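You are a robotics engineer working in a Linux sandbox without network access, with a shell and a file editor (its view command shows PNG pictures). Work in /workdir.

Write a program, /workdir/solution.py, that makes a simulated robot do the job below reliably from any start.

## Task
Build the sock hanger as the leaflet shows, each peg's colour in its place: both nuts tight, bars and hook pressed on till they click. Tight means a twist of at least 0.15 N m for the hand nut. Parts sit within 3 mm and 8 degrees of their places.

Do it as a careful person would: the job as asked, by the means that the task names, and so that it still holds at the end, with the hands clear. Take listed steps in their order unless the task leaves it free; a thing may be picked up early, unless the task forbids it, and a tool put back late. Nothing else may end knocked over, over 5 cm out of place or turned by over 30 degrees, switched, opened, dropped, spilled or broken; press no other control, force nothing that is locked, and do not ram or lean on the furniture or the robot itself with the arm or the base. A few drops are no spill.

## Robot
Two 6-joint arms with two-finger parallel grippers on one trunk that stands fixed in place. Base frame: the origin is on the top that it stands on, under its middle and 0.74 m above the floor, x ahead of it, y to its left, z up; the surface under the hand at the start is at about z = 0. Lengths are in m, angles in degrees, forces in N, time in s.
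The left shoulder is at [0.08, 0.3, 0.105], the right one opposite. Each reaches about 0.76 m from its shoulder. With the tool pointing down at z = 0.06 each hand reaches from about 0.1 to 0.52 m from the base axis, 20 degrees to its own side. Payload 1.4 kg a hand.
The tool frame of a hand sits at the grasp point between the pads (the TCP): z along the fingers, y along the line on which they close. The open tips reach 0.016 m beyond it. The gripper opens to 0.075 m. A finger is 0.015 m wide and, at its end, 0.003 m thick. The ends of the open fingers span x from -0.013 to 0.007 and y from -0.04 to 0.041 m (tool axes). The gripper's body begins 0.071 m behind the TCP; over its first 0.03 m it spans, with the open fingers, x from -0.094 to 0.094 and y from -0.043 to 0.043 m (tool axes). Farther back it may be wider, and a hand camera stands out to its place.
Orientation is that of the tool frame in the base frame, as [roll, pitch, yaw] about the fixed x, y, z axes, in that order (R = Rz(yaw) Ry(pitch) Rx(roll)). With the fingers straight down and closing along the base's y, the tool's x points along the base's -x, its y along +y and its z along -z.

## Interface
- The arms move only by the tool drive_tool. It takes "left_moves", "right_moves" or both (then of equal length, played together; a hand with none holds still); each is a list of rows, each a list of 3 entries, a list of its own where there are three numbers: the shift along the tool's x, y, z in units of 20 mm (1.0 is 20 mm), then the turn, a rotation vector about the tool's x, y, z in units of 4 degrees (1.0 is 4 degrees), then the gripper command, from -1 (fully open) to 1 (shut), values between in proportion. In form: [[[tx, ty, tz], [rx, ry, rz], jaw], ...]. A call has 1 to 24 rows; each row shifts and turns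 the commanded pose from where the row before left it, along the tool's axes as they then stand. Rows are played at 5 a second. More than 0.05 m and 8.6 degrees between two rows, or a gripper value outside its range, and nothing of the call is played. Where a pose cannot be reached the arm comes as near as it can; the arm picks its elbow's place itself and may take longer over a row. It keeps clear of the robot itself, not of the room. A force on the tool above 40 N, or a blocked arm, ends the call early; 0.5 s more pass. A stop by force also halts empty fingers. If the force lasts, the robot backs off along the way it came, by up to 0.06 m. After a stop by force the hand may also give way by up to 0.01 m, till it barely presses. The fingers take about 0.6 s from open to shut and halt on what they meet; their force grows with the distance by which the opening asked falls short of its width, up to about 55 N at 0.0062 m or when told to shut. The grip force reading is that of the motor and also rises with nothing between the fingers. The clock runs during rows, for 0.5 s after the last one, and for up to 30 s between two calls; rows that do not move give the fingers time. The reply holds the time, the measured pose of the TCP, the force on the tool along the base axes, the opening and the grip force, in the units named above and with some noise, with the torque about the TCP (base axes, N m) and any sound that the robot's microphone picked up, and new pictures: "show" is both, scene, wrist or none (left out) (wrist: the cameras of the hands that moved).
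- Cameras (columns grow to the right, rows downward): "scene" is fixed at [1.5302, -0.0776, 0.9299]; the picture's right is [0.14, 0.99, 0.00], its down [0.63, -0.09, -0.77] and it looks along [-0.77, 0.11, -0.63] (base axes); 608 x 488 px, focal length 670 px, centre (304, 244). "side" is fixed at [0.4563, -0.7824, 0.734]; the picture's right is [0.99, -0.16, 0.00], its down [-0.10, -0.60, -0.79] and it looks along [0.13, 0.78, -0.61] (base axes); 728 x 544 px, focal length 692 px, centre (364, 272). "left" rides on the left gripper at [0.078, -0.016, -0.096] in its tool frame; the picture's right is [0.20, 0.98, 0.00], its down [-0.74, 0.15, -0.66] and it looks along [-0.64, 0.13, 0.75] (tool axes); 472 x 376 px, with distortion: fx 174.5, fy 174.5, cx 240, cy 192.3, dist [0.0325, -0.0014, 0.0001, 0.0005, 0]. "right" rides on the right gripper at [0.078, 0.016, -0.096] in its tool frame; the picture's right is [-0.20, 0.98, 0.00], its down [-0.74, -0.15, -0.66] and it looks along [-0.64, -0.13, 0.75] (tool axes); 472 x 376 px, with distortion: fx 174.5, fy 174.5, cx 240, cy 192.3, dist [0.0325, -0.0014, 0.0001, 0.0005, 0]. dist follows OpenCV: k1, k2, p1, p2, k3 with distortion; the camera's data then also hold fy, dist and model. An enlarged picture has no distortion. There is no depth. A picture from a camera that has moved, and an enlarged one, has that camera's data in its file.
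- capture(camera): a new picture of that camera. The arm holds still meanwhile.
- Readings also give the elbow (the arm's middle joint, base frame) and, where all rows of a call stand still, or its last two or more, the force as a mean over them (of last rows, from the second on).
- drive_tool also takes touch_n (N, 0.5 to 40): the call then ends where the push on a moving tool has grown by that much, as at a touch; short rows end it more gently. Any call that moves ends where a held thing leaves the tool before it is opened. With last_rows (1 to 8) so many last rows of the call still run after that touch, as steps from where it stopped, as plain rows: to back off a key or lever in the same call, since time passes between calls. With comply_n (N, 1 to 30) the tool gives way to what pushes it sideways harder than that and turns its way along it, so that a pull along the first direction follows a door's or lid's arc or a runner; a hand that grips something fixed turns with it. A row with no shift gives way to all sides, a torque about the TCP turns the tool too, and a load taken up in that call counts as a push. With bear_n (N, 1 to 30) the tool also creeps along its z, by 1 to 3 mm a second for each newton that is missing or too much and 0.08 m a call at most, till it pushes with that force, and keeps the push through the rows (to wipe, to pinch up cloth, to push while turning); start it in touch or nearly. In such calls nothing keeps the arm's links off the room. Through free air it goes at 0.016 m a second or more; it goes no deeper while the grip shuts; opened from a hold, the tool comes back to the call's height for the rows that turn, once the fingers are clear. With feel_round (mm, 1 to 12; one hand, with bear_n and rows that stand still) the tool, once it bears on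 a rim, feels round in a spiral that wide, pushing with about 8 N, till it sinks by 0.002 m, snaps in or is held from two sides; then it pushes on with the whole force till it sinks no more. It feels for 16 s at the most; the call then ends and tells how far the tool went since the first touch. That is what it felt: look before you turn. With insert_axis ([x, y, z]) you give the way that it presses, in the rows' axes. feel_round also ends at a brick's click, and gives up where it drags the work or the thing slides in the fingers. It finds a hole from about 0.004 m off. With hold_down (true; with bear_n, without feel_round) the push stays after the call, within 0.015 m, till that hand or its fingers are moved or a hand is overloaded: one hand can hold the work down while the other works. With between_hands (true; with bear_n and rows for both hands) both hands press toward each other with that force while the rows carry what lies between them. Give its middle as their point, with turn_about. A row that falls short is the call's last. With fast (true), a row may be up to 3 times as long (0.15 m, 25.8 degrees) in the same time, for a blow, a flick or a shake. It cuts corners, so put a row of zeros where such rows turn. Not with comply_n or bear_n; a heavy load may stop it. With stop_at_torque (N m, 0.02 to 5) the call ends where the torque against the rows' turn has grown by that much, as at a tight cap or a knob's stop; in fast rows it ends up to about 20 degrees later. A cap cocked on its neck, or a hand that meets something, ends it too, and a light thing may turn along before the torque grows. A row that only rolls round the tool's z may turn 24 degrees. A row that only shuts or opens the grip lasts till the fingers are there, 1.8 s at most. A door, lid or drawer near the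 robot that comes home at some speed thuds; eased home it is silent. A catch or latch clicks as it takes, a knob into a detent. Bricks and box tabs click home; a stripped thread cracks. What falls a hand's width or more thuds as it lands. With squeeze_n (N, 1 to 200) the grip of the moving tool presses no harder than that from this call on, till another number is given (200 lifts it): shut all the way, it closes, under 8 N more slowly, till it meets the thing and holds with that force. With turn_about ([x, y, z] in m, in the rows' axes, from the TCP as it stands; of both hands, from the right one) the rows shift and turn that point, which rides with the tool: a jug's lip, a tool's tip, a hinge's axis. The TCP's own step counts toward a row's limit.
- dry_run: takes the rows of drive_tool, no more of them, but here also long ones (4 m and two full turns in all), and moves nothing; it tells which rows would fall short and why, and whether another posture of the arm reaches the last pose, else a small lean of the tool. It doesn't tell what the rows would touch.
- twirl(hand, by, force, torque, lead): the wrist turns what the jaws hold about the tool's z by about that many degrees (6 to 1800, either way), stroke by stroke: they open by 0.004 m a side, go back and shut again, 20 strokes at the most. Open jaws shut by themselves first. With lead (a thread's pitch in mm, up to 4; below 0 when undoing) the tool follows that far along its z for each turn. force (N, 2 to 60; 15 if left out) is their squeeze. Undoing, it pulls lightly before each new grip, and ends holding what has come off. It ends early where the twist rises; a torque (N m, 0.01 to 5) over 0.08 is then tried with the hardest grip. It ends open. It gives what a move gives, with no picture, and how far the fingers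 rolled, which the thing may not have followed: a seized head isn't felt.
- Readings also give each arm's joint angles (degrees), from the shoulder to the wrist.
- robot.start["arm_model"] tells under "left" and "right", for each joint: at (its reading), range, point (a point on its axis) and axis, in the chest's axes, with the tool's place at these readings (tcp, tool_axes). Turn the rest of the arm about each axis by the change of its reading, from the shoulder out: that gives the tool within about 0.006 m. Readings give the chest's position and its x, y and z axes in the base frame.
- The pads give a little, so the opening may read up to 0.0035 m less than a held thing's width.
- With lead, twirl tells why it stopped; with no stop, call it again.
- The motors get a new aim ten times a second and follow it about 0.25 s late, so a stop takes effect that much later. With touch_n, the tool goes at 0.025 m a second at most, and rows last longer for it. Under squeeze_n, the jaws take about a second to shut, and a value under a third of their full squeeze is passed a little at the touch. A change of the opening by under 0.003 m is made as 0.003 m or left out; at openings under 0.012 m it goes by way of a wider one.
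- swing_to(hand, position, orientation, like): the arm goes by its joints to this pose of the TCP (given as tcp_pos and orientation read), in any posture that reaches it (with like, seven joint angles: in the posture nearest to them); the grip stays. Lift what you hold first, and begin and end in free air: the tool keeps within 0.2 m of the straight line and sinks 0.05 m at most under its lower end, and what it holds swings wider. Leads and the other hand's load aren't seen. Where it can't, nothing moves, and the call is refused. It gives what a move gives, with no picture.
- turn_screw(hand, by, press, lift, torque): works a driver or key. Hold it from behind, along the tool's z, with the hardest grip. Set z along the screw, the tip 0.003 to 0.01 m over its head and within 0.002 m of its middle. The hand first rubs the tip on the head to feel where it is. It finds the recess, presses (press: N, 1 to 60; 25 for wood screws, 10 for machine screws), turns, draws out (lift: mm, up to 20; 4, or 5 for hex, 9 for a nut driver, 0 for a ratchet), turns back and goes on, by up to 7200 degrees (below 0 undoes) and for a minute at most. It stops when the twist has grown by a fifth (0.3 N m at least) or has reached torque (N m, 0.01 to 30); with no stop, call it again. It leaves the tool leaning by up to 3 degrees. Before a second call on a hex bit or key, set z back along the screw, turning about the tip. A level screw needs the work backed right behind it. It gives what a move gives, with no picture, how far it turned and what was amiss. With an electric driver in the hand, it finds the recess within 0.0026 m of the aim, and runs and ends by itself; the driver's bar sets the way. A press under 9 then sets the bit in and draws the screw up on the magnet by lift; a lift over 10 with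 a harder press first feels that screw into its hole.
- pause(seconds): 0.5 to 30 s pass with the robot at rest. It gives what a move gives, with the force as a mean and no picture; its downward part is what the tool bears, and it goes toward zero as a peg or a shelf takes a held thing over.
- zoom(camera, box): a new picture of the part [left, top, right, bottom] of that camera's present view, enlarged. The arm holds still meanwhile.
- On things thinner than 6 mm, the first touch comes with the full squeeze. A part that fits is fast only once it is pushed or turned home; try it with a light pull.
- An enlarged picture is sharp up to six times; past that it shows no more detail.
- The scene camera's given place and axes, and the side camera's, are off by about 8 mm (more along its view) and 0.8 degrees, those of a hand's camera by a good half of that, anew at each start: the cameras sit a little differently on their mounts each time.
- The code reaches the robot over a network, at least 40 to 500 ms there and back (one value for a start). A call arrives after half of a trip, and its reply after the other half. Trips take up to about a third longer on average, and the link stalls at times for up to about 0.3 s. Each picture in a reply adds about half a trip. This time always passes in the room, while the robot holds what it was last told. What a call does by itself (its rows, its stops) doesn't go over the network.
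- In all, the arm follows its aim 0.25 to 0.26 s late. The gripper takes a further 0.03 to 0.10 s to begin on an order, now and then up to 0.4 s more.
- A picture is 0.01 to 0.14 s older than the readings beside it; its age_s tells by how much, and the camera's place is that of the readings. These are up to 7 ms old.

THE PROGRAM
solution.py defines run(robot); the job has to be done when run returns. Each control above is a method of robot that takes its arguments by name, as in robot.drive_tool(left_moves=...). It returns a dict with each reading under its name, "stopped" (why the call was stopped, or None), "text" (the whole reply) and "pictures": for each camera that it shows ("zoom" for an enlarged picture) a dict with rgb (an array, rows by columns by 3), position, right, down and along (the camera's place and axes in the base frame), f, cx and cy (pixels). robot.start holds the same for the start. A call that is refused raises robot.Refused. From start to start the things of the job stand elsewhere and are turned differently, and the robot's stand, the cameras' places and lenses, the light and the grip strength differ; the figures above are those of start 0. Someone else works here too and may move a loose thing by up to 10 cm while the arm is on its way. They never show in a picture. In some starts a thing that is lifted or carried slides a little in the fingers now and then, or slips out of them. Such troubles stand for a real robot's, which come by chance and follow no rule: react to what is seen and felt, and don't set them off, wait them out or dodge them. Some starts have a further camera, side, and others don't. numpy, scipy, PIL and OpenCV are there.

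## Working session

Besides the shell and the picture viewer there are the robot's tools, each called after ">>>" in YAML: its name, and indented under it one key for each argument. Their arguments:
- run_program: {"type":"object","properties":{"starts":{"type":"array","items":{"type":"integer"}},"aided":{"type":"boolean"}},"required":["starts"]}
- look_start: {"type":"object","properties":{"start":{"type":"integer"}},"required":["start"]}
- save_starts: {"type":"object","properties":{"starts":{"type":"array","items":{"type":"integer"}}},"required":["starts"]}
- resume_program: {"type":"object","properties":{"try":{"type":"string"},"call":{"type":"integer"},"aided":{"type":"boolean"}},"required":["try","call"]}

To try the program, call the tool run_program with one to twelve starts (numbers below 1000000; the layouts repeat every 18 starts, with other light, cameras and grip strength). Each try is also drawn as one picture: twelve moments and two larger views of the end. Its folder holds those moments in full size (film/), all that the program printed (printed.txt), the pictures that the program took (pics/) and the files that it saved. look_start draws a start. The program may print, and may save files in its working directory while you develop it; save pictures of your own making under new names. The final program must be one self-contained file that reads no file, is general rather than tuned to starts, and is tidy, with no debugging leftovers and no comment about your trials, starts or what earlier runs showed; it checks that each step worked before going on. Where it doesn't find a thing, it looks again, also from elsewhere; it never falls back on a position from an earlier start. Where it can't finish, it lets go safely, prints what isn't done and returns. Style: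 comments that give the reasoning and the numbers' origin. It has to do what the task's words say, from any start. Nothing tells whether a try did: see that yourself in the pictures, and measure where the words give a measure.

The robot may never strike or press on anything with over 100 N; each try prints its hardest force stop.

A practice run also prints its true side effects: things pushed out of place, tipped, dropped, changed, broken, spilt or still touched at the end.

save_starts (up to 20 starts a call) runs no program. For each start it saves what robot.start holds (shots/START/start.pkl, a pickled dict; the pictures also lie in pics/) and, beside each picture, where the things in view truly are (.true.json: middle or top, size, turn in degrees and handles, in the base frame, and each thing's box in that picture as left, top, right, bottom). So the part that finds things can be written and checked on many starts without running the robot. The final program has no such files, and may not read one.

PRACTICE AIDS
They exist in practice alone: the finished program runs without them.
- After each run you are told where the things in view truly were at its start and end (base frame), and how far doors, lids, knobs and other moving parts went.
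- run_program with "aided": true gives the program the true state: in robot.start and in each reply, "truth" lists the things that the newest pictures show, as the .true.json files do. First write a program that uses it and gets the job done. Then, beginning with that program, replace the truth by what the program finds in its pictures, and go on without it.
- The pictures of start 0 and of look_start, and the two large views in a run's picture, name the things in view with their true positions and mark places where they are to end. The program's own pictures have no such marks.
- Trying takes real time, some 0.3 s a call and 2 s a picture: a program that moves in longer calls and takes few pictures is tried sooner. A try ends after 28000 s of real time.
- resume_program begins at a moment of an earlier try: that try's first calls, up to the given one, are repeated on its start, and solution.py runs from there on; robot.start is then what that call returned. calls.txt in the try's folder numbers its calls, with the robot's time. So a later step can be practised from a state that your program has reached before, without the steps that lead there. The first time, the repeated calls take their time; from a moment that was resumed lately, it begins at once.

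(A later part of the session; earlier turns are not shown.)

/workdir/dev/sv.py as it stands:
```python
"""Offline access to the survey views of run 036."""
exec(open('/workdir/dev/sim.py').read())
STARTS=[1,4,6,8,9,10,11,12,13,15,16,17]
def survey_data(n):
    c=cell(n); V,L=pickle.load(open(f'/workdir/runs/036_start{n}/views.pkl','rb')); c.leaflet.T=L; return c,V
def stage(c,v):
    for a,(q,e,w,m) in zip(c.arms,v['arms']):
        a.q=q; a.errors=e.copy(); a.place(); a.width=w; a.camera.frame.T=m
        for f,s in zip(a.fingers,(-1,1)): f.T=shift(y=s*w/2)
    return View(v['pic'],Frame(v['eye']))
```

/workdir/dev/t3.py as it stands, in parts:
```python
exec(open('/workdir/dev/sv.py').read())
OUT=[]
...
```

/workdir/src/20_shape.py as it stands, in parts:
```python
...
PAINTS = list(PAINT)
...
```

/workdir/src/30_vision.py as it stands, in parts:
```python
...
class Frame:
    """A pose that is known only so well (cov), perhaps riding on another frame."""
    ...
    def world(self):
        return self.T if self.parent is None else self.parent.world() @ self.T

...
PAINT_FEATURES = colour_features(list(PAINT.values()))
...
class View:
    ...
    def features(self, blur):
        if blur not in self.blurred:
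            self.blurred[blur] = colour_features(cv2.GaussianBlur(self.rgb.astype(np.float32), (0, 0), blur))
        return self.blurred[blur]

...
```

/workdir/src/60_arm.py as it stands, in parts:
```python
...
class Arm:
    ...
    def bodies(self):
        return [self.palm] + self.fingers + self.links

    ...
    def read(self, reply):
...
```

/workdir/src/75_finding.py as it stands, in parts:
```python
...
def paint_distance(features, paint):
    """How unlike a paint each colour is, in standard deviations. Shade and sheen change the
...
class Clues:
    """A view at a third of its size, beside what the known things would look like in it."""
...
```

```bash
cd /workdir; cat src/80_handling.py
```

```text
# ---------------------------------------------------------------- taking and placing

class Hold:
    """A way to hold a part, in the part's frame: the tool's pose once the jaws are shut (T), while
    they are open (reach) and before it goes in (hover), and the part's width there."""

    def __init__(self, T, width, cost=0.0, reach=None, hover=None):
        self.T, self.width, self.cost = T, width, cost
        self.reach = T if reach is None else reach
        self.hover = shift(z=0.022) @ self.reach @ shift(z=-0.008) if hover is None else hover
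        self.opening = max(width + 14 * MM, 0.02)


def fingertip(point, heading, tilt):
    """The tool's pose that has the fingers' lowest corner at this point (mm)."""
    return pose(pointing(heading * DEG, tilt * DEG), point * MM) @ shift(-6 * MM, 0, -TIP * MM)


def grasp(point, heading, tilt):
    """Steep fingers cover more of a part when their corner lies back a little, flat ones when it lies ahead."""
    return fingertip(point + rot_z(heading * DEG)[:, 0] * 0.2 * (tilt - 45), heading, tilt)


def holds(point, width, headings, cost=0.0, askew=(0,)):
    """Holds at a point of a part. Coming a little askew adds to the reach; the jaws then turn the part."""
    return [Hold(grasp(point, h, t), width * MM, cost + 0.03 * abs(t - 35) + 0.15 * abs(a), grasp(point, h + a, t))
            for h in headings for a in askew for t in range(11, 72, 3)]


def leaflet_holds():
    """Holds on the board's top edge, with the fingers slanting along it."""
    out = []
    for tilt in range(56, 76, 3):
        for x in range(-40, 41, 10):
            T = pose(pointing(0, tilt * DEG), np.array([x, -BOARD / 2, LEAFLET_SLOPE - 12]) * MM)
            hover = shift(0, -0.003, 0.03) @ T @ pose(rot_y(-5 * DEG) @ rot_z(-12 * DEG))
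            out.append(Hold(LEAFLET_BOARD @ T, BOARD * MM, 0.02 * abs(x) + 0.02 * tilt, hover=LEAFLET_BOARD @ hover))
            out[-1].opening = 0.045
    return out


def bar_holds():
    """Beside the hub, so that the fingers stay clear of the spine, or by an eye where the arm is too short for that."""
    return [hold for side in (-1, 1) for y, width in ((26, 12.9), (37, 12.9), (48, 12.9), (85, 19.7))
            for hold in holds(np.array([0, side * y, 2]), width, [-side * 90], y / 60, (0, -3, 3, -6, 6))]


def peg_holds():
    point = np.array([0, 0, 2])
    return holds(point, 13.7, (-90, 90), askew=(0, -5, 5)) + holds(point, 23.6, (0, 180), askew=(0, -5, 5))


def round_holds(floor, width, headings=range(0, 360, 10)):
    return holds(np.array([0, 0, floor]), width, headings)


HOLDS = {'bar': bar_holds(), 'post': round_holds(22, 15), 'nut': round_holds(8, 22), 'leaflet': leaflet_holds(),
         'hook': round_holds(4, 22, [h + turn for h in (0, 180) for turn in range(-30, 31, 10)]),
         **dict.fromkeys(COLOURS, peg_holds())}


HUB_HOLDS = [Hold(grasp(np.array([0, 0, 5]), heading, tilt), 17 * MM, 0.12 * abs(tilt))
             for heading in (-90, 90) for tilt in range(-12, 66, 3)]
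NUT_OPENING = 0.034
APPROACH = 15 * MM


def spine_doubt(part=None):
    """The spine has little play in its cradle, but the weight of one peg rolls it by up to 6 degrees."""
    if part is not None and part.name in COLOURS:
        return spread((0.5, 0.7, 0.7), (2.5, 0.15, 0.1))
    return spread((0.5, 0.3, 0.4), (0.4, 0.15, 0.1))


class Push:
    """An arm that pushes what it grips straight down, at a point."""

    SINKING = 8 * MM  # the foam tray mostly gives way by this much at about 3 N, and then is firm
    WIND = 20 * DEG  # a joint that is aimed 23 degrees past its place counts as blocked

    def __init__(self, arm, point):
        self.arm, self.start, self.point = arm, shift(*point), apply(inv(arm.hand.T), point)
        self.tool, self.force, self.snapped = inv(self.start) @ arm.hand.T, 0.0, False
        arm.bear(UP, self.point)
        self.most = min(28, self.WIND / np.abs(arm.outer_torques(arm.q) / arm.STIFFNESS).max())
        arm.bear()

    def sunk(self):
        return self.start[2, 3] - apply(self.arm.hand.T, self.point)[2]

    def to(self, force, rock=(0, 0, 0)):
        arm = self.arm
        sinking = np.clip(self.sunk(), 0, 2 * self.SINKING) if self.force > 3 < force else min(force / 4, 1) * self.SINKING
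        self.force = min(force, self.most)
        arm.bear(self.force * UP, self.point)
        reply = arm.nudge(shift(z=-sinking) @ self.start @ pose(rot_exp(rock)) @ self.tool, free=False)
        self.snapped |= 'snap' in reply.get('heard', '')
        say('  push', arm.side, round(self.force, 1), (apply(arm.hand.T, self.point) - self.start[:3, 3]) @ KIT[:3, :3] * 1e3, rot_log((arm.hand.T @ inv(self.tool))[:3, :3]) @ KIT[:3, :3] / DEG, arm.force, (arm.aim - arm.q) / DEG if arm.aim is not None else None)
        if reply['stopped']:
            raise Trouble(f'the {arm.side} arm was stopped while pressing')

    def home(self):
        """The least twist on a push fit makes it bind, so the hand rocks round as the force grows."""
        for step in range(24):
            if not self.snapped:
                self.to(min(7 + 3 * step, 11 + step), rot_z(2.4 * step)[:, 0] * 2 * DEG)
        while self.force > 4:
            self.to(max(4, self.force - 8))


class Handling(Finder):
    # --- planning

    def strain(self, arm, tools, opening, ignore):
        """A cost for working at the first of these poses and passing the others: it grows near a
        joint's stop, near things, and as the elbow straightens, where the hand's height scatters most."""
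        joints = arm.joints(np.array(tools))
        margins = arm.kin.margin(joints)
        gap = self.gaps(arm, joints, opening, ignore + self.other(arm).bodies(), reach=0.012).min() if margins.min() > 0 else 0
        if gap <= 0:
            return math.inf
        margin = min(margins[0], margins.min() + 4 * DEG)
        return (6 * DEG / margin) ** 2 + (4 * MM / gap) ** 2 + (40 * DEG / (joints[0, 2] - FOREARM_BEND)) ** 2

    def choose(self, arm, part, goals, rise, entry, choices=None, bound=math.inf):
        """The least cost, with its hold and goal, of taking a part and putting it at one of the goals.
        It has to go straight up by `rise` at the start, and straight down by `entry` at the end."""
        best, T = (bound, None, None), part.world()
        choices = sorted(HOLDS[part.name] if choices is None else choices, key=lambda hold: hold.cost)
        reached = arm.kin.margin(arm.joints(shift(z=rise) @ T @ np.array([hold.reach for hold in choices]))) > 0
        for hold in np.array(choices)[reached]:
            if hold.cost + 1 > best[0]:
                break
            if part.shape.gap(apply(hold.T, arm.palm_skin)).min() < 2 * MM:
                continue
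            here = hold.cost + self.strain(arm, [T @ hold.reach, T @ hold.hover], hold.opening, [part])
            for rank, goal in enumerate(goals if here < best[0] else ()):
                tools = [goal @ hold.T, goal @ hold.hover, shift(z=entry) @ goal @ hold.T]
                cost = here + self.strain(arm, tools, hold.opening, [part]) + 0.05 * rank
                if cost < best[0]:
                    best = (cost, hold, rank)
        return best

    # --- taking

    def attach(self, arm, part, hold):
        """The pads centre the part and square it up; along their faces it stays as it lay."""
        miss = pose_step(part.world() @ hold.reach, arm.hand.T) * (1, 0, 1, 0, 1, 0)
        part.T, part.parent, arm.load = inv(step_pose(hold.T, miss)), arm.hand, part

    def detach(self, arm, parent=None):
        part, arm.load = arm.load, None
        part.T, part.parent = part.world() if parent is None else inv(parent.world()) @ part.world(), parent
        arm.bear()

    def carrying(self, arm, T):
        """The tool's pose that has the load at T."""
        return T @ inv(arm.load.T)

    def grip(self, arm, part, hold):
        self.travel(arm, part.world() @ hold.hover, hold.opening)
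        region = cube((part.world() @ hold.T)[:3, 3], 0.06)
        loose = part if part.parent is self.tray else self.spine
        loose.cov = spread((2, 2, 0.5), (0.3, 0.3, 1.5)) if loose is part else spine_doubt()
        self.look(arm, region, [loose]).keep()
        T = part.world() @ hold.reach
        arm.slide(shift(z=5 * MM) @ T)
        self.look(arm, region).keep()
        arm.settle(T)
        say('  grip', (arm.hand.T - T)[:3, 3] @ KIT[:3, :3] * 1e3)
        arm.set_jaws(0, 200)
        if not -4.2 * MM < arm.width - hold.width < 3 * MM:
            raise Trouble(f'the jaws did not close on the {part.name}')

    def take(self, arm, part, hold, rise):
        self.grip(arm, part, hold)
        self.attach(arm, part, hold)
        arm.slide(shift(z=rise) @ arm.hand.T)

    # --- placing

    def watch(self, arm, base, point, doubt=1.0, pressed=False):
        """Finds the load in the hand, and the hand against the part of the hanger that is to take it."""
        part = arm.load
        part.cov, base.cov = spread(doubt, doubt), spread(0.2, (0.1, 0.1, 0.25))
        self.spine.cov = spine_doubt(part) + pressed * spread((0, 0, 1.4), (1, 0.25, 0))
        return self.look(arm, cube(point, 0.045), [part] + base.chain()[:-1], part, pressed)

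    def enter(self, arm, base, goal, entry):
        """Lowers the load a little way into its place, which it first meets `entry` above the goal.
        Each move scatters by about as much as the parts have play, so it may take some tries.
        The arm is so soft that a miss does no harm, and a look shows by how much it missed."""
        part, aside = arm.load, np.zeros(2)
        tip = -PEG_LENGTH * MM * UP * (part.name in COLOURS)

        def over(height):
            return self.carrying(arm, base.world() @ shift(*aside, entry + height) @ goal)

        def stands():
            return apply(inv(base.world()) @ part.world(), tip) - apply(goal, tip) - entry * UP

        mouth = apply(base.world() @ goal, 0.5 * entry * UP)
        self.travel(arm, over(APPROACH))
        self.watch(arm, base, mouth, 2.5).keep()
        for attempt in range(20):
            arm.nudge(over(7 * MM))
            if attempt % 4 == 0 or part.name in COLOURS:
                self.watch(arm, base, mouth).keep()
            say('  over', stands() * 1e3, 'aside', aside * 1e3, 'roll', round(rot_log(self.spine.T[:3, :3])[0] / DEG, 1))
            arm.nudge(over(-6 * MM), free=False)
            read = stands()
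            fit = self.watch(arm, base, mouth, pressed=True)
            seen, rot = stands(), pose_step(base.world() @ goal, part.world())[3:]
            say('  peck', read * 1e3, 'seen', seen * 1e3, rot / DEG, 'base', pose_step(fit.priors[-1], self.spine.T) * MMD)
            fit.undo()
            if seen[2] < -1.8 * MM:
                return
            aside -= np.clip(seen[:2], -3 * MM, 3 * MM) * max(0.6 - 0.1 * attempt, 0.3)
        raise Trouble(f'the {part.name} did not go in')

    def let_go(self, arm, hold, parent):
        back = arm.hand.T @ inv(hold.T) @ hold.hover
        arm.set_jaws(hold.opening)
        self.detach(arm, parent)
        arm.slide(back)

    # --- pressing

    def press(self, pushes):
        """Pushes each part home till it snaps. Meanwhile the others bear down a little as counterweights."""
        for force in (1.5, 4):
            for push in pushes:
                push.to(force)
        for push in pushes:
            push.home()
        for force in (1.5, 0):
            for push in pushes:
                push.to(force)
        return all(push.snapped for push in pushes)

    # --- turning

    def stroke(self, arm, stud):
        """The longest clockwise stroke round a nut, as tool poses about the foot of its stud.
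        The wrist can't stand upright this far out, so the slanting hand has to swing round the stud."""
        headings = math.degrees(math.atan2(*(stud - arm.kin.base)[1::-1])) + np.arange(90, -91, -3)
        best = []
        for tilt in range(35, 61, 5):
            tools = np.array([grasp(np.array([0, 0, PLATE + 11]), heading, tilt) for heading in headings])
            joints = arm.joints(shift(*stud) @ tools)
            free = (arm.kin.margin(joints) > 5 * DEG) & (joints[:, 2] - FOREARM_BEND > 28 * DEG)
            if free.any():
                free[free] = self.gaps(arm, joints[free], NUT_OPENING, self.other(arm).bodies(), reach=0.012).min(1) > 4 * MM
            for run in np.split(np.arange(len(tools)), np.nonzero(np.diff(free))[0] + 1):
                if free[run[0]] and len(run) > len(best) + 1:
                    best = tools[run]
        return best

    def turn(self, arm, tools, squeeze, pace, **options):
        """One stroke: grips, turns, opens and swings back. Returns how far it turned, and whether it was stopped."""
        arm.settle(tools[0], 2.5 * MM, 3)
        arm.set_jaws(0, squeeze)
        if abs(arm.width - 0.0205) > 2.5 * MM:
            arm.set_jaws(NUT_OPENING)
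            raise Trouble('the jaws did not close on the nut')
        start = arm.hand.T
        arm.bear(1.2 * UP)  # else the scatter in height could lift the light hanger off its cradle
        reply = arm.follow(arm.joints(tools), pace, free=False, **options)
        turned = -yaw_of(arm.hand.T @ inv(start))
        say('  turn', squeeze, round(turned / DEG), arm.width, arm.torque, reply['stopped'], [k for k in reply if k.startswith('stop')])
        arm.bear()
        arm.set_jaws(NUT_OPENING)
        arm.follow(arm.joints(tools[:max(2, round(turned / (3 * DEG)) + 1)][::-1]), 1.25)
        return turned, reply['stopped']
```

```bash
cd /workdir; cat src/85_job.py; cat dev/hooks.py dev/build.sh dev/sim.py dev/off.py
```

```text
# ---------------------------------------------------------------- the job

def places(x, y, z, turns=(0, 180)):
    return [pose(rot_z(turn * DEG), np.array([x, y, z]) * MM) for turn in turns]


# For each part (mm): how far it is lifted at the start, how far above its place it first meets the
# hanger, and the heights above its place at which it may be let go, to slide down the rest.
WAYS = {'bar': (15, TENON_HEIGHT, [3]), 'post': (15, STUD_HEIGHT, [1]), 'nut': (15, STUD_HEIGHT - PLATE, [10]),
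        'hook': (15, POST_TOP - COLUMN_TOP, [5]),
        **dict.fromkeys(COLOURS, (PEG_LENGTH + 8, PEG_LENGTH, [4, 11, 18, 25]))}


class Job(Handling):
    def named(self, name, parent):
        return [thing for thing in self.things if thing.name == name and thing.parent is parent]

    def plan(self, parts, base, goals, arms=None):
        rise, entry, drops = WAYS[parts[0].name]
        best = (math.inf,)
        for drop in drops:
            ends = [base.world() @ shift(z=drop * MM) @ goal for goal in goals]
            for arm in arms or self.arms:
                for part in parts:
                    cost, hold, end = self.choose(arm, part, ends, rise * MM, (entry - drop) * MM + APPROACH, bound=best[0] - drop / 7)
                    if hold is not None:
                        best = (cost + drop / 7, arm, part, hold, goals[end], drop * MM)
        if len(best) == 1:
            raise Trouble(f'neither arm can take the {parts[0].name} to its place')
        say('plan', parts[0].name, round(best[0], 1), best[1].side, best[2].T[:3, 3] * 1e3, best[4][:3, 3] * 1e3, tilt(best[3].reach), best[5])
        return best[1:]

    def check(self, arm, part, goal):
        part.cov, self.spine.cov = spread((1, 1, 4), 1.5), spine_doubt(part)
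        self.look(arm, cube(part.world()[:3, 3], 0.06), [part, self.spine], part).keep()
        say(part.name, pose_step(goal, part.T) * MMD, 'spine', pose_step(shift(z=.088), self.spine.T) * MMD)
        return pose_step(goal, part.T)

    def mount(self, name, goals, arms=None, parts=None, base=None):
        base = base or self.spine
        arm, part, hold, goal, drop = self.plan(parts or self.named(name, self.tray), base, goals, arms)
        rise, entry, _ = WAYS[name]
        self.rest(self.other(arm))
        self.take(arm, part, hold, rise * MM)
        self.enter(arm, base, goal, entry * MM)
        if entry * MM - drop > 9 * MM:
            arm.slide(self.carrying(arm, base.world() @ shift(z=drop) @ goal), 0.3, free=False)
            say('  down', pose_step(base.world() @ goal, part.world()) * MMD, arm.force)
        if name == 'hook':
            self.press([Push(arm, apply(part.world(), (0, 0, 0.01)))])
        self.let_go(arm, hold, base)
        part.T = goal.copy()
        self.check(arm, part, goal)
        return part

    def refit_tray(self):
        self.tray.cov = spread((4, 4, 0.01), (0.01, 0.01, 1))
        region = apply(self.tray.world(), cube((0, 0, 0.06), (0.3, 0.12, 0.06)))
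        before = self.tray.T
        Fit([self.snap(camera, region) for camera in self.fixed], [t for t in self.things if t is not self.leaflet], self.scene(), [self.tray]).solve()
        say('tray', pose_step(before, self.tray.T) * MMD)

    # --- the steps

    def get_ready(self):
        left, right = self.arms
        left.slide(shift(z=0.04) @ left.hand.T)
        right.slide(shift(0, -0.01, 0.03) @ right.hand.T)
        self.rest(right)
        self.find_mount(right)
        self.travel(left, np.array([60, -20, 95, 72, 0, 0]) * DEG)
        self.find_mount(left)
        for T in (kp(-300, 30, 190, 30, 25), kp(-30, 60, 150, 10, 45)):
            self.travel(left, T, 0.03)
            self.look(left, None).keep()

    def move_leaflet(self, goals):
        arm, leaflet = self.arms[0], self.leaflet
        self.rest(self.other(arm))
        cost, hold, goal = self.choose(arm, leaflet, goals, 0.035, 0.06)
        goal = goals[goal]

        def see(doubt):
            leaflet.cov = doubt
            region = cube(apply(leaflet.world(), leaflet.shape.middle), (0.23, 0.23, 0.16))
            views = [self.snap(camera, region) for camera in self.fixed]
            if leaflet.parent is None:
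                self.fit(views + [self.snap(arm.camera, region)], [leaflet], self.things).keep()
            else:
                Fit(views, [leaflet], self.scene(), [leaflet]).solve()
            say('leaflet', pose_step(goal, leaflet.world()) * MMD)

        self.travel(arm, leaflet.T @ hold.hover, hold.opening)
        see(spread((5, 5, 0.01), (0.01, 0.01, 1)))
        start = leaflet.T
        arm.slide(start @ hold.reach)
        arm.settle(start @ hold.reach, tries=2)
        arm.set_jaws(0, 200)
        self.attach(arm, leaflet, hold)
        arm.bear(-2.75 * UP, apply(leaflet.T, (0, -0.085, 0.08)))
        arm.slide(self.carrying(arm, shift(z=0.03) @ start), 0.3, free=False)
        see(spread(8, 3))
        self.travel(arm, shift(z=0.06) @ goal @ hold.T, pace=0.6, room=0.025, lean=18 * DEG)
        see(spread(8, 3))
        arm.slide(self.carrying(arm, shift(z=0.02) @ goal), 0.3)
        arm.slide(self.carrying(arm, shift(z=-0.002) @ goal), 0.2, free=False)
        arm.bear()
        arm.nudge(self.carrying(arm, goal), free=False)
        arm.set_jaws(hold.opening)
        self.detach(arm)
        leaflet.T = goal.copy()
        arm.slide(goal @ hold.hover)
        see(spread((6, 6, 0.01), (0.01, 0.01, 2)))

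    def park_leaflet(self):
        self.leaflet_home = self.leaflet.T.copy()
        self.move_leaflet([pose(rot_z(a * DEG), (x, y, 0)) @ shift(y=0.085) for a, x, y in ((11, 0.152, 0.568), (15, 0.15, 0.575))])

    def return_leaflet(self):
        self.move_leaflet([self.leaflet_home])

    def set_out_nut(self):
        nut = min(self.named('nut', self.tray), key=lambda nut: nut.T[0, 3])
        arm, nut, hold, goal, _ = self.plan([nut], self.tray, places(0, -100, MAT_TOP - 10, range(0, 360, 20)), self.arms[:1])
        goal = shift(z=0.01) @ goal
        self.take(arm, nut, hold, 0.015)
        self.travel(arm, self.carrying(arm, self.tray.world() @ shift(z=0.015) @ goal))
        nut.cov = spread(1.5, 1.5)
        self.look(arm, cube(nut.world()[:3, 3], 0.06), [nut], nut).keep()
        arm.slide(self.carrying(arm, self.tray.world() @ shift(z=-0.001) @ goal), 0.3, free=False)
        self.let_go(arm, hold, self.tray)
        nut.T = goal.copy()
        self.rest(arm)
        right = self.arms[1]
        for T in (kp(-20, -150, 190, 80, 25), kp(120, -110, 150, 60, 45)):
            self.travel(right, T, 0.03)
            self.look(right, None).keep()

    def put_bars(self):
        self.bars = [self.mount('bar', places(x, 0, 0), self.arms[1:], [min(self.named('bar', self.tray), key=lambda bar: bar.T[0, 3])])
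                     for x in (-TENONS[1], -TENONS[0], TENONS[0], TENONS[1])]

    def press_bars(self):
        left, right = self.arms
        for team in ({right: self.bars[3], left: self.bars[0]}, {right: self.bars[2]}, {right: self.bars[1]}):
            for arm in self.arms:
                if arm not in team:
                    self.rest(arm)
            holds = {}
            for arm, bar in team.items():
                askew = pose(rot_z(wrap(yaw_of(bar.T), math.pi)))
                square = [Hold(inv(askew) @ hold.T, hold.width, hold.cost) for hold in HUB_HOLDS]
                holds[arm] = self.choose(arm, bar, [bar.world()], 0, 0, square)[1]
                self.grip(arm, bar, holds[arm])
            say('pressed', self.press([Push(arm, apply(bar.world(), (0, 0, 0.005))) for arm, bar in team.items()]))
            for arm in team:
                arm.set_jaws(holds[arm].opening)
            for arm, bar in team.items():
                arm.slide(bar.world() @ holds[arm].hover)
            self.refit_tray()
            for arm, bar in team.items():
                self.check(arm, bar, shift(bar.T[0, 3]) @ pose(rot_z(round(yaw_of(bar.T) / math.pi) * math.pi)))

    def put_post(self):
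        self.mount('post', places(0, 0, 0))

    def put_nut(self, side):
        stud = apply(self.spine.world(), (side * STUD * MM, 0, 0))
        strokes = {arm: self.stroke(arm, stud) for arm in self.arms}
        arm = max(self.arms, key=lambda arm: len(strokes[arm]))
        say('strokes', [len(s) * 3 for s in strokes.values()], tilt(strokes[arm][0]))
        nut = self.mount('nut', places(side * STUD, 0, PLATE, range(0, 360, 20)), [arm])
        to_go = (nut.T[2, 3] / MM - PLATE - 0.3) * 2 * math.pi
        self.travel(arm, shift(*stud) @ shift(z=0.025) @ strokes[arm][0], NUT_OPENING)
        stops = 0
        for count in range(80):
            if count % 5 == 0 or stops:
                nut.cov, self.spine.cov = spread((0.3, 0.3, 1), 0.3), spine_doubt()
                self.look(arm, cube(nut.world()[:3, 3], 0.06), [nut, self.spine]).keep()
                say('nut', nut.T[:3, 3] * 1e3, round(to_go / DEG))
            tools = shift(*apply(self.spine.world(), (side * STUD * MM, 0, 0))) @ strokes[arm]
            if to_go > 0:
                turned, _ = self.turn(arm, tools, 15, 1.25)
            else:
                turned, stopped = self.turn(arm, tools, 40, 0.8, stop_at_torque=0.3)
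                stops = stops + 1 if stopped else 0
                if stops == 2:
                    break
            to_go -= turned
            nut.T[2, 3] = max(PLATE * MM, nut.T[2, 3] - turned / (2 * math.pi) * MM)
        arm.slide(shift(z=0.025) @ tools[0])
        self.refit_tray()

    def put_pegs(self, colour, eyes):
        for x, y in eyes:
            if y:
                bar = min(self.bars, key=lambda bar: abs(bar.T[0, 3] - x * MM))
                self.mount(colour, places(0, y * np.sign(bar.T[0, 0]), BEAM), base=bar)
            else:
                self.mount(colour, places(x, 0, 0))

    def put_hook(self):
        self.mount('hook', places(0, 0, COLUMN_TOP, [0]), self.arms[:1])
        self.rest(self.arms[0])

    def steps(self):
        def eyes(x):
            return [(x, BAR_EYE), (x, -BAR_EYE), (-x, -BAR_EYE), (-x, BAR_EYE)]

        return [('ready', self.get_ready), ('parked', self.park_leaflet), ('staged', self.set_out_nut), ('loose', self.put_bars),
                ('bars', self.press_bars), ('post', self.put_post), ('nut1', lambda: self.put_nut(1)), ('nut2', lambda: self.put_nut(-1)),
                ('blue', lambda: self.put_pegs('blue', eyes(TENONS[1]))), ('yellow', lambda: self.put_pegs('yellow', eyes(TENONS[0]))),
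                ('red', lambda: self.put_pegs('red', [(SPINE_EYE, 0), (-SPINE_EYE, 0)])), ('back', self.return_leaflet),
                ('hook', self.put_hook)]


# ================= DEV HOOKS =================
import pickle,time,traceback
np.set_printoptions(precision=2,suppress=True,linewidth=190)
LOG=[]; FITS=[]; MMD=np.array([1e3]*3+[1/DEG]*3)
KIT=pose(rot_z(-45*DEG),(0.5165,-0.0075,0))
def at(u,v,z,a=0): return KIT@pose(rot_z(a*DEG),np.array([u,v,z])*MM)
def kp(u,v,z,heading,tilt,roll=0): return KIT@pose(pointing(heading*DEG,tilt*DEG,roll*DEG),np.array([u,v,z])*MM)
class Spy:
    me=None
    def __init__(s,robot): s.r=robot; s.start=robot.start; s.Refused=robot.Refused; s.n=0; s.t=robot.start.get('time',0); s.note={}; Spy.me=s; s.cell=None
    def __getattr__(s,name):
        if name.startswith('__'): raise AttributeError(name)
        f=getattr(s.r,name)
        def g(**kw):
            r=f(**kw); s.n+=1; s.t=r.get('time',s.t)
            rec={k:v for k,v in r.items() if k!='pictures'}
            rec['pictures']={c:{k:v for k,v in p.items() if k!='rgb'} for c,p in (r.get('pictures') or {}).items()}
            for p in (r.get('pictures') or {}).values(): p['call']=s.n
            LOG.append((s.n,name,kw,rec,dict(s.note,wall=time.time())))
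            if r.get('stopped'): say('STOPPED',name,r['stopped'])
            extra=[k for k in r if k not in KNOWN and name!='zoom']
            extra=[k for k in extra if not k.startswith('stop')]
            if extra: say('EXTRA',{k:r[k] for k in extra})
            return r
        return g
    def save(s):
        pickle.dump(({k:v for k,v in s.start.items() if k!='pictures'},LOG,FITS),open('log.pkl','wb'))
KNOWN={'stopped','text','time','pictures','chest position','chest axes','truth'}|{h+'_'+k for h in('left','right') for k in('tcp_pos','orientation','wrist_force','wrist_torque','grip_width','grasp_force','joint angles','elbow','mean force')}|{h+" joints allow a turn about the tool's z of" for h in('left','right')}
LINES=[]
def say(*a):
    LINES.append(f'[{Spy.me.n} {Spy.me.t:.0f}s] '+' '.join(str(x) for x in a))
_vinit=View.__init__
def _vi(self,picture,eye):
    _vinit(self,picture,eye); self.call=picture.get('call',0); self.pic={k:v for k,v in picture.items() if k!='rgb'}
View.__init__=_vi
_solve=Fit.solve
def _fs(self,search=True):
    t=time.process_time(); _solve(self,search)
    FITS.append(dict(n=Spy.me.n,views=[(v.call,v.pic,v.eye.world()) for v in self.views],bodies=[(b.name,b.world(),b in self.bodies,b in self.free) for b in self.scene],
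        sup={(v.call,self.scene.index(b)):(float(h.mean()) if len(h) else 0,len(h)) for (v,b),h in self.matched.items()},free=[(f.name,f.world(),np.sqrt(np.diag(self.cov_of(f)))) for f in self.free],strayed=self.strayed(),
        arms={a.side:(a.q.copy(),a.hand.T.copy(),a.camera.frame.T.copy(),a.width) for a in Spy.me.cell.arms} if Spy.me.cell else {},cpu=time.process_time()-t,note=dict(Spy.me.note)))
    st=self.strayed().reshape(-1,6)*MMD
    say('fit',len(FITS)-1,'%.2f/%d'%self.support(),' '.join(f'{f.name or "cam"}:{np.linalg.norm(x[:3]):.1f},{np.linalg.norm(x[3:]):.1f}'+('(%.2f/%d)'%self.support(f) if f.shape is not None else '') for f,x in zip(self.free,st)),'cpu%.1f'%FITS[-1]['cpu'])
    return self
Fit.solve=_fs
def guarded(fn,tail=25):
    def run(robot):
        rb=Spy(robot)
        try: fn(rb)
        except Exception: say(traceback.format_exc()[-900:])
        finally:
            rb.save(); open('trace.txt','w').write('\n'.join(LINES)+'\n'); print('\n'.join(LINES[-tail:] if tail else [l for l in LINES if '] fit ' not in l][-12:]))
    return run
ROW=[['blue','yellow','yellow','blue','blue'],['yellow','red','blue','yellow','red']]
def known_survey(rb):
    c=TOP()(rb); rb.cell=c
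    c.tray=c.add('tray',KIT.copy()); c.spine=c.add('spine',at(0,0,88))
    for i in range(4): c.add('bar',at(222.7+41*i,0,20))
    for r in (0,1):
        for i in range(5): c.add(ROW[r][i],at(RACK_ROWS[r],46*(i-2),76))
    c.add('nut',at(30,100,8)); c.add('nut',at(-30,100,8)); c.add('post',at(-335.3,55,8,90)); c.add('hook',at(-335.2,-85,8))
    for t in c.things[1:]: t.T=inv(KIT)@t.T; t.parent=c.tray
    V=[View(rb.start['pictures'][k.name],k.frame) for k in c.fixed]; refs=list(c.things)
    c.leaflet=L=c.add('leaflet',at(-74,-173,0)); L.cov=spread((12,8,.01),(.01,.01,5))
    for v in V: c.fit([v],[],refs).keep()
    best=None
    for a in (-8,-4,0,4,8):
        for u in (-60,-75,-90):
            L.T=at(u,-175,0,a); L.cov=spread((6,6,.01),(.01,.01,2)); f=Fit(V,[L],c.scene(),[L]); _solve(f); s=f.support()[0]
            if best is None or s>best[0]: best=(s,L.T)
    L.T=best[1]; say('leaflet',round(best[0],2),pose_step(KIT,L.T)*MMD)
    return c
def who(c,a,q,w,load=None):
    S=c.scene(); g0=c.gaps(a,q[None],w,ignore=S,load=load,reach=.03).min(); out={'own':round(g0*1e3,1)} if g0<.0299 else {}
    for b in S:
        g=c.gaps(a,q[None],w,ignore=[x for x in S if x is not b],load=load,reach=.03).min()
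        if g<g0-1e-6: out[b.name+str(S.index(b))]=round(g*1e3,1)
    return {k:float(v) for k,v in out.items()}
_route=Cell.route
def _rt(self,arm,goal,opening,*a):
    t=time.process_time()
    try: return _route(self,arm,goal,opening,*a)
    except Trouble:
        for q in (arm.joints(),goal): say('noroute',q/DEG,who(self,arm,q,opening,arm.load))
        raise
    finally:
        if time.process_time()-t>2: say('route cpu %.1f'%(time.process_time()-t))
Cell.route=_rt
import io,base64,zlib
def _shared():
    d={'shape:'+k:v for k,v in SHAPES.items()}; d.update({'fs%d'%k:v for k,v in FINGER_SHAPES.items()}); d.update({'ls%d'%k:v for k,v in enumerate(LINK_SHAPES)})
    d.update(foot=FOOT_SHAPE,trunk=TRUNK_SHAPE,robot=Spy.me); d.update({'cls:'+k:v for k,v in globals().items() if isinstance(v,type) and v.__module__==Cell.__module__}); return d
def checkpoint(c,name):
    ids={id(v):k for k,v in _shared().items()}
    class P(pickle.Pickler):
        def persistent_id(s,o): return ids.get(id(o))
    f=io.BytesIO(); P(f,4).dump((Spy.me.n,c)); open(f'cp_{name}.pkl','wb').write(zlib.compress(f.getvalue())); say('checkpoint',name)
def restore(rb):
    sh=_shared()
    class U(pickle.Unpickler):
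        def persistent_load(s,k): return sh[k]
    rb.n,c=U(io.BytesIO(zlib.decompress(base64.b64decode(CHECKPOINT)))).load(); rb.cell=c
    for a in c.arms:
        if len(a.errors)==24:
            C=np.diag(np.r_[np.zeros(18),(.5*a.SLACK_SIZE)**2,np.zeros(6)]); ix=np.r_[0:18,24:30]; C[np.ix_(ix,ix)]=a.cov; a.cov=C; a.errors=np.r_[a.errors[:18],a.SLACK_SIZE,a.errors[18:]]; a.slack=np.zeros(6)
    c.__class__=TOP()
    for t in c.things[1:]:
        if t.parent is None and t is not c.leaflet: t.T=inv(c.tray.T)@t.T; t.parent=c.tray
    if type(rb.r).__name__=='Mock': rb.r.adopt(c)
    return c
def TOP(): return globals().get('Job') or Handling
def names(c,n): return [t for t in c.things if t.name==n]
def truth(rb,name):
    for e in LOG[::-1]:
        if 'truth' in e[3]: return [t for t in e[3]['truth'] if name in str(t.get('name'))]

def tilt(T): return round(math.degrees(math.acos(-T[2,2]))),round(math.degrees(math.atan2(T[1,2],T[0,2]))),(apply(T,(.006,0,.016))*1e3).round()

def stages(c,first=None,last=None,skip=()):
    S=c.steps(); N=[n for n,f in S]
    for n,f in S[N.index(first) if first else 0:N.index(last)+1 if last else None]:
        if n not in skip: t=time.process_time(); f(); checkpoint(c,n); say('cpu',round(time.process_time()-t))
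#!/bin/bash
# build.sh [experiment.py [checkpoint.pkl]]
cd /workdir
if [ -n "$1" ]; then cat src/*.py dev/hooks.py "$1" > solution.py; else cat src/*.py > solution.py; fi
if [ -n "$2" ]; then echo "CHECKPOINT='$(base64 -w0 $2)'" >> solution.py; fi
"""Offline cell with the known layout, no robot."""
exec(open('/workdir/dev/env.py').read())
LEAF=pickle.load(open('/workdir/dev/leaflets.pkl','rb'))
ROW=[['blue','yellow','yellow','blue','blue'],['yellow','red','blue','yellow','red']]
def kp(u,v,z,heading,tilt,roll=0): return KIT@pose(pointing(heading*DEG,tilt*DEG,roll*DEG),np.array([u,v,z])*MM)
class R0:
    class Refused(Exception): pass
def cell(n):
    r=R0(); r.start=pickle.load(open(f'/workdir/shots/{n}/start.pkl','rb')); c=(globals().get("Job") or Handling)(r)
    c.tray=c.add('tray',KIT.copy()); c.spine=c.add('spine',at(0,0,88))
    for i in range(4): c.add('bar',at(222.7+41*i,0,20))
    for r in (0,1):
        for i in range(5): c.add(ROW[r][i],at(RACK_ROWS[r],46*(i-2),76))
    c.add('nut',at(30,100,8)); c.add('nut',at(-30,100,8)); c.add('post',at(-335.3,55,8,90)); c.add('hook',at(-335.2,-85,8))
    for t in c.things[1:]: t.T=inv(KIT)@t.T; t.parent=c.tray
    v=LEAF[n%18]; c.leaflet=c.add('leaflet',(v if isinstance(v,np.ndarray) else v[0]).copy())
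    for a in c.arms: put(a,c.HOME[a.side])
    return c
def put(a,q,w=None):
    q=a.joints(q) if np.ndim(q)==2 else q
    a.q=a.reading_for(q); a.q=a.reading_for(q); a.place()
    if w is not None:
        a.width=w
        for f,s in zip(a.fingers,(-1,1)): f.T=shift(y=s*w/2)
def who(c,a,q,w,load=None):
    S=c.scene(); g0=c.gaps(a,q[None],w,ignore=S,load=load,reach=.03).min(); out={'own':round(g0*1e3,1)} if g0<.0299 else {}
    for b in S:
        g=c.gaps(a,q[None],w,ignore=[x for x in S if x is not b],load=load,reach=.03).min()
        if g<g0-1e-6: out[b.name+str(S.index(b))]=round(g*1e3,1)
    return {k:float(v) for k,v in out.items()}
PARK=pose(rot_z(11*DEG),(0.152,0.568,0))@shift(y=.085)
import sys,os,pickle,zlib,io
os.chdir('/workdir')
src=open('solution.py').read(); exec(compile(src,'solution.py','exec'))
class R0:
    class Refused(Exception): pass
    start=pickle.load(open('/workdir/shots/2/start.pkl','rb'))
rb=Spy(R0())
def cp(f):
    global CHECKPOINT
    CHECKPOINT=base64.b64encode(open(f,'rb').read()); return restore(rb)
def put(a,q,w=None):
    q=a.joints(q) if np.ndim(q)==2 else q
    a.q=a.reading_for(q); a.q=a.reading_for(q); a.place()
    if w is not None:
        a.width=w
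        for f,s in zip(a.fingers,(-1,1)): f.T=shift(y=s*w/2)
```

View /workdir/start0/pics/000_scene.png

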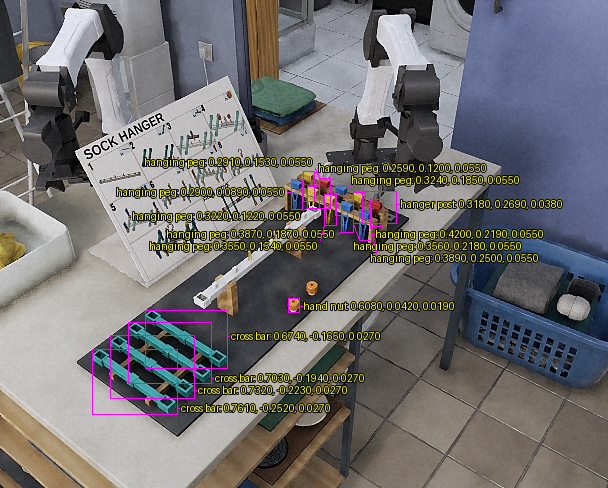

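View /workdir/start0/pics/000_side.png

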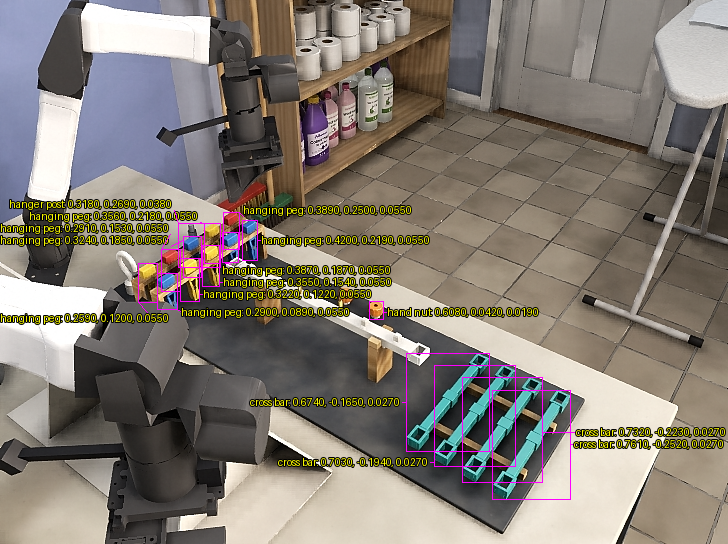

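```bash
cd /workdir; cat dev/env.py dev/mock.py dev/tr.sh dev/montage.py dev/lg.py; ls runs | tail -30; df -h /workdir | tail -1; du -sh runs
```

```text
import sys,os,json,glob,pickle,time,itertools
SRC=sorted(glob.glob('/workdir/src/*.py'))
for _f in SRC: exec(compile(open(_f).read(),_f,'exec'))
np.set_printoptions(precision=2,suppress=True,linewidth=190)
sys.path.insert(0,'/workdir/dev')
from montage import montage
KIT=pose(rot_z(-45*DEG),(0.5165,-0.0075,0))
def at(u,v,z,a=0): return KIT@pose(rot_z(a*DEG),np.array([u,v,z])*MM)
def loadpic(f):
    j=json.load(open(f[:-4]+'.json')); j['rgb']=cv2.imread(f)[:,:,::-1].copy()
    if 'dist' in j:
        K=np.array([[j['f'],0,j['cx']-.5],[0,j['fy'],j['cy']-.5],[0,0,1]]); j['rgb']=cv2.undistort(j['rgb'],K,np.array(j['dist']))
    return j
def overlay(view,bodies,scene,scale=1,spacing=3):
    im=cv2.resize(view.rgb[:,:,::-1].copy(),None,fx=scale,fy=scale,interpolation=cv2.INTER_CUBIC)
    scene=[b for b in scene if view.shows(b)]
    for b in bodies:
        if not view.shows(b): continue
        o=Outline(view,b,scene,spacing/scale)
        for (u,v),pl in zip(o.start,o.plain):
            im[min(int((v+.5)*scale),im.shape[0]-1),min(int((u+.5)*scale),im.shape[1]-1)]=(0,255,0) if pl else (255,0,255)
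            if scale<=1: im[min(int((v+.5)*scale)+1,im.shape[0]-1),min(int((u+.5)*scale),im.shape[1]-1)]=(0,255,0) if pl else (255,0,255)
    return im
MMD=np.array([1e3]*3+[1/DEG]*3)
"""Kinematic stand-in for the robot: catches Python errors and joint limits before a real run."""
import pickle,sys,os,numpy as np,time
src=open('solution.py').read(); G={}; exec(compile(src,'solution.py','exec'),G); globals().update({k:v for k,v in G.items() if not k.startswith('__')})
class Mock:
    class Refused(Exception): pass
    def __init__(s,n=1):
        s.start=pickle.load(open(f'shots/{n}/start.pkl','rb')); s.t=0; s.n=0; s.pics=0; s.w={'left':.075,'right':.075}
        s.T={h:pose(Rotation.from_euler('xyz',s.start[h+'_orientation'],degrees=True).as_matrix(),s.start[h+'_tcp_pos']) for h in ('left','right')}
        s.K={h:Kinematics(s.start['arm_model'][h],s.start['chest position']) for h in s.T}
        s.mount={h:inv(s.T[h])@camera_pose(s.start['pictures'][h]) for h in s.T}
        s.q={h:s.K[h].joints(s.T[h]) for h in s.T}
    def adopt(s,c):
        for a in c.arms: s.q[a.side]=a.q.copy(); s.T[a.side]=a.kin.tool(a.q if a.aim is None else a.aim); s.w[a.side]=a.width
    def track(s,h):
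        c=s.K[h].joints(s.T[h]); assert np.all(np.isfinite(c)); s.q[h]=np.clip(s.q[h],c-Arm.BAND,c+Arm.BAND)
    def reply(s,show=()):
        r={k:v for k,v in s.start.items() if k not in('pictures','arm_model')}; r['time']=s.t; s.n+=1; r['pictures']={}; R={}; r['text']=''; r.update({'heard':'snap'} if any(a.outer[0][2]>9 for a in getattr(Spy.me.cell,'arms',[])) else {})
        for h in s.T:
            R[h]=T=s.K[h].tool(s.q[h]); r[h+'_grip_width']=s.w[h]
            r[h+'_tcp_pos']=T[:3,3].tolist(); r[h+'_orientation']=Rotation.from_matrix(T[:3,:3]).as_euler('xyz',degrees=True).tolist(); r[h+'_joint angles']=s.K[h].to_reading(s.q[h])
        for c in show:
            p=dict(s.start['pictures'][c]); s.pics+=1; p['rgb']=p['rgb']*0+100
            if c in s.T:
                E=R[c]@s.mount[c]; p.update(position=E[:3,3],right=E[:3,0],down=E[:3,1],along=E[:3,2])
            r['pictures'][c]=p
        return r
    def drive_tool(s,left_moves=None,right_moves=None,show=None,**kw):
        for h,rows in (('left',left_moves),('right',right_moves)):
            if rows is None: continue
            assert 1<=len(rows)<=24
            k=3 if kw.get('fast') else 1
            for t,w,j in rows:
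                assert np.linalg.norm(t)*.02<=.05*k and np.linalg.norm(w)*4<=8.6*k and -1<=j<=1,(t,w,j)
                s.T[h]=step_pose(s.T[h],np.r_[np.array(t)*.02,np.array(w)*4*DEG]); assert s.K[h].margin(s.K[h].joints(s.T[h]))>-.2; s.track(h); s.w[h]=(1-j)/2*.075
            n=len(rows); c=Spy.me.cell
            if c is not None:
                a=c.arms[h=='right']; P=apply(a.hand.T,np.c_[np.full(200,.003),np.linspace(-.02,.02,200),np.full(200,.007)])
                for t in c.things:
                    if t.name not in('tray','spine'):
                        i=np.nonzero(t.shape.gap(apply(inv(t.world()),P))<.006)[0]
                        if len(i): s.w[h]=max(s.w[h],getattr(c,'expect',0) -(.0017 if t.name!='leaflet' else 0))
        s.t+=.2*n+.7; return s.reply([h for h,m in (('left',left_moves),('right',right_moves)) if m] if show=='wrist' else ())
    def swing_to(s,hand,position,orientation,like=None):
        s.T[hand]=pose(Rotation.from_euler('xyz',orientation,degrees=True).as_matrix(),position); s.t+=1; s.track(hand); return s.reply()
    def pause(s,seconds): s.t+=seconds; return s.reply()
    def capture(s,camera): return s.reply([camera])
    def zoom(s,camera,box):
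        r=s.reply([camera]); s.t+=.2; return {'stopped':None,'text':'','pictures':{'zoom':r['pictures'][camera]}}
_g=Handling.grip
def _grip(self,arm,part,hold,*a,**k):
    self.expect=hold.width; return _g(self,arm,part,hold,*a,**k)
Handling.grip=_grip
_t=Handling.turn
def _turn(self,arm,tools,sq,pace,**k):
    self.expect=.022; t,s=_t(self,arm,tools,sq,pace,**k); return t,bool(k)
Handling.turn=_turn
_ml=Job.move_leaflet
def _mv(self,*a): self.expect=.003; _ml(self,*a)
Job.move_leaflet=_mv
# blank pictures: fits change nothing and claim success
_real=Fit.search
Fit.search=lambda self,scale:(_real(self,scale) if self.views[0].rgb.std()>1 else 0)
_sup=Fit.support
Fit.support=lambda self,body=None,view=None:(_sup(self,body,view) if self.views[0].rgb.std()>1 else (1.,200))
m=Mock(int(sys.argv[1]) if len(sys.argv)>1 else 1); os.chdir('/tmp'); t0=time.time(); run(m); print('mock ok: calls',m.n,'pictures',m.pics,'time',round(m.t),'cpu',round(time.time()-t0,1))
#!/bin/bash
# tr.sh RUN [grep -v pattern] : trace without fit lines
grep -v "\] fit " /workdir/runs/$1*/trace.txt | grep -v -E "${2:-zzzz}" | cut -c1-${3:-170}
import sys, cv2, numpy as np
def montage(files, out, cols=3, scale=1.0, labels=None):
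    ims=[cv2.imread(f) if isinstance(f,str) else f for f in files]
    h=max(i.shape[0] for i in ims); w=max(i.shape[1] for i in ims)
    rows=(len(ims)+cols-1)//cols
    M=np.zeros((rows*h,cols*w,3),np.uint8)
    for k,i in enumerate(ims):
        i=i.copy()
        lab = labels[k] if labels else (files[k].split('/')[-1] if isinstance(files[k],str) else str(k))
        cv2.putText(i,lab,(4,14),cv2.FONT_HERSHEY_SIMPLEX,0.5,(0,255,255),1,cv2.LINE_AA)
        M[(k//cols)*h:(k//cols)*h+i.shape[0],(k%cols)*w:(k%cols)*w+i.shape[1]]=i
    if scale!=1: M=cv2.resize(M,None,fx=scale,fy=scale,interpolation=cv2.INTER_AREA if scale<1 else cv2.INTER_CUBIC)
    cv2.imwrite(out,M)
if __name__=='__main__':
    montage(sys.argv[4:],sys.argv[1],int(sys.argv[2]),float(sys.argv[3]))
exec(open('/workdir/dev/sim.py').read())
def load(run):
    d=glob.glob(f'/workdir/runs/{run}*')[0] if '/' not in run else run
    S,LOG,FITS=pickle.load(open(d+'/log.pkl','rb'))
    K={h:Kinematics(S['arm_model'][h],S['chest position']) for h in ('left','right')}
    return d,S,LOG,FITS,K
def rd(r,h): return pose(Rotation.from_euler('xyz',r[h+'_orientation'],degrees=True).as_matrix(),r[h+'_tcp_pos'])
def picfiles(d,LOG):
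    """call number -> zoom file"""
    fs=sorted(glob.glob(d+'/pics/*_zoom.png'),key=lambda f:int(os.path.basename(f).split('_')[0])); ns=[e[0] for e in LOG if e[1]=='zoom']
    return dict(zip(ns,fs[len(fs)-len(ns):]))
ALL=dict(SHAPES,trunk=TRUNK_SHAPE,foot=FOOT_SHAPE)
def fitscene(F):
    out=[];nf=nl=0
    for name,T,shown,free in F['bodies']:
        if name=='finger': sh=FINGER_SHAPES[(-1,1)[nf%2]]; nf+=1
        elif name=='link': sh=LINK_SHAPES[nl%3]; nl+=1
        elif name=='palm': sh=palm_shape(pose(pos=(.078,0,-.096)))
        else: sh=ALL[name]
        b=Frame(T,None,None,sh,name); b.shown=shown; out.append(b)
    return out
def fitviews(d,LOG,F):
    pf=picfiles(d,LOG); return [View(loadpic(pf[call]),Frame(E)) for call,pic,E in F['views'] if call in pf]
def showfit(d,LOG,F,scale=1,only=None):
    S=fitscene(F); return [overlay(v,[b for b in S if (b.shown if only is None else b.name in only)],S,scale,5) for v in fitviews(d,LOG,F)]
def moves(LOG,K,h,lo=0,hi=1e9):
    prev=None
    for n,name,kw,r,note in LOG:
        if name=='zoom' or h+'_tcp_pos' not in r: continue
        T=rd(r,h); q=K[h].joints(T)
        if lo<=n<=hi and (kw.get('hand')==h or h+'_moves' in kw):
            s=f"{n} {name[:5]} q{q/DEG} kit{(inv(KIT)@T)[:3,3]*1e3}"
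            if name=='swing_to':
                a=K[h].from_reading(kw['like']); s+=f" aim-prev{(a-prev)/DEG if prev is not None else ''} aim-q{(a-q)/DEG}"
            print(s,r[h+'_wrist_force'])
        prev=q
019_start2
020_start2
021_start2
022_start2
023_start2
024_start2
025_start2
026_start2
027_start2
028_start2
029_start2
030_start2
031_start2
032_start3
032_start7
033_start7
034_start7
035_start7
036_start1
036_start10
036_start11
036_start12
036_start13
036_start15
036_start16
036_start17
036_start4
036_start6
036_start8
036_start9
/dev/vda        252G  2.4G   79G   3% /
801M	runs
```

```bash
cd /workdir; cat > dev/t4.py <<'E'
exec(open('/workdir/dev/sv.py').read())
S={}
for n in STARTS:
    c,V=survey_data(n)
    for v in V:
        if v['tag'] in('foot','page') or v['tag'].startswith('all'): continue
        w=stage(c,v); w.shades=[Frame(b.world(),shape=b.shape) for a in c.arms for b in a.bodies()]; k=Clues(w,c.things+c.stand)
        for p in ('mat','table','white','grey','orange','teal','wood','steel','blue','yellow','red'):
            m=cv2.erode((k.paint==PAINTS.index(p)).astype(np.uint8),np.ones((3,3)))>0
            f=k.features[m]
            if len(f): S.setdefault(p,[]).append(f[np.random.randint(len(f),size=min(len(f),60))])
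for p,f in S.items():
    f=np.concatenate(f); i=PAINTS.index(p)
    print(p,len(f),'nom',PAINT_FEATURES[i],'\n  L',np.percentile(f[:,0],[2,10,50,90,98]),'a',np.percentile(f[:,1],[2,10,50,90,98]),'b',np.percentile(f[:,2],[2,10,50,90,98]),'d',np.percentile(paint_distance(f,i),[50,80,90,98]))
E
python3 dev/t4.py
```

```text
mat 4320 nom [ 2.77 -0.07 -0.04] 
  L [2.44 2.63 2.8  2.96 3.17] a [-0.11 -0.09 -0.04  0.05  0.09] b [-0.05 -0.03 -0.01  0.01  0.02] d [1.25 2.03 2.72 4.11]
table 4320 nom [3.21 0.04 0.01] 
  L [3.03 3.12 3.23 3.31 3.34] a [-0.    0.02  0.05  0.11  0.14] b [-0.02 -0.    0.01  0.02  0.03] d [0.82 1.34 1.7  2.3 ]
white 4320 nom [ 3.27 -0.01 -0.01] 
  L [2.94 3.11 3.28 3.34 3.35] a [-0.02 -0.01  0.01  0.07  0.1 ] b [-0.02 -0.01  0.    0.01  0.02] d [0.83 1.51 2.2  4.05]
grey 1595 nom [ 3.03 -0.09 -0.02] 
  L [2.67 2.77 2.98 3.14 3.23] a [-0.13 -0.09 -0.05  0.01  0.04] b [-0.03 -0.02 -0.01  0.01  0.01] d [1.27 1.93 2.33 3.12]
orange 3159 nom [ 3.    0.93 -0.08] 
  L [2.61 2.85 3.11 3.22 3.3 ] a [0.12 0.34 0.68 0.89 0.97] b [-0.17 -0.1   0.02  0.11  0.15] d [2.17 2.85 3.36 4.09]
wood 4320 nom [3.   0.51 0.02] 
  L [2.43 2.58 2.98 3.16 3.22] a [0.22 0.3  0.41 0.51 0.57] b [-0.03 -0.01  0.03  0.06  0.07] d [1.01 1.64 1.99 2.58]
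blue 2178 nom [ 2.95 -0.9  -0.14] 
  L [2.31 2.5  2.98 3.14 3.18] a [-0.85 -0.79 -0.64 -0.42 -0.22] b [-0.18 -0.15 -0.07 -0.    0.03] d [1.38 2.   2.34 2.91]
yellow 2195 nom [3.05 0.77 0.3 ] 
  L [2.36 2.65 3.08 3.22 3.25] a [0.28 0.45 0.62 0.77 0.84] b [0.04 0.12 0.21 0.26 0.29] d [1.15 2.25 2.8  4.37]
red 2160 nom [ 2.87  0.95 -0.6 ] 
  L [2.21 2.42 2.92 3.09 3.14] a [0.3  0.5  0.77 0.93 0.98] b [-0.52 -0.49 -0.41 -0.26 -0.14] d [1.53 1.93 2.18 2.83]
teal 2224 nom [ 2.97 -0.58  0.34] 
  L [2.37 2.49 3.07 3.19 3.25] a [-0.64 -0.58 -0.45 -0.11 -0.01] b [0.01 0.06 0.26 0.32 0.36] d [1.15 2.1  2.62 3.18]
steel 5 nom [ 2.94 -0.02 -0.01] 
  L [2.33 2.35 2.6  2.6  2.6 ] a [0.02 0.03 0.04 0.06 0.07] b [-0.04 -0.03 -0.02 -0.01 -0.01] d [3.71 5.94 6.31 6.6 ]
```

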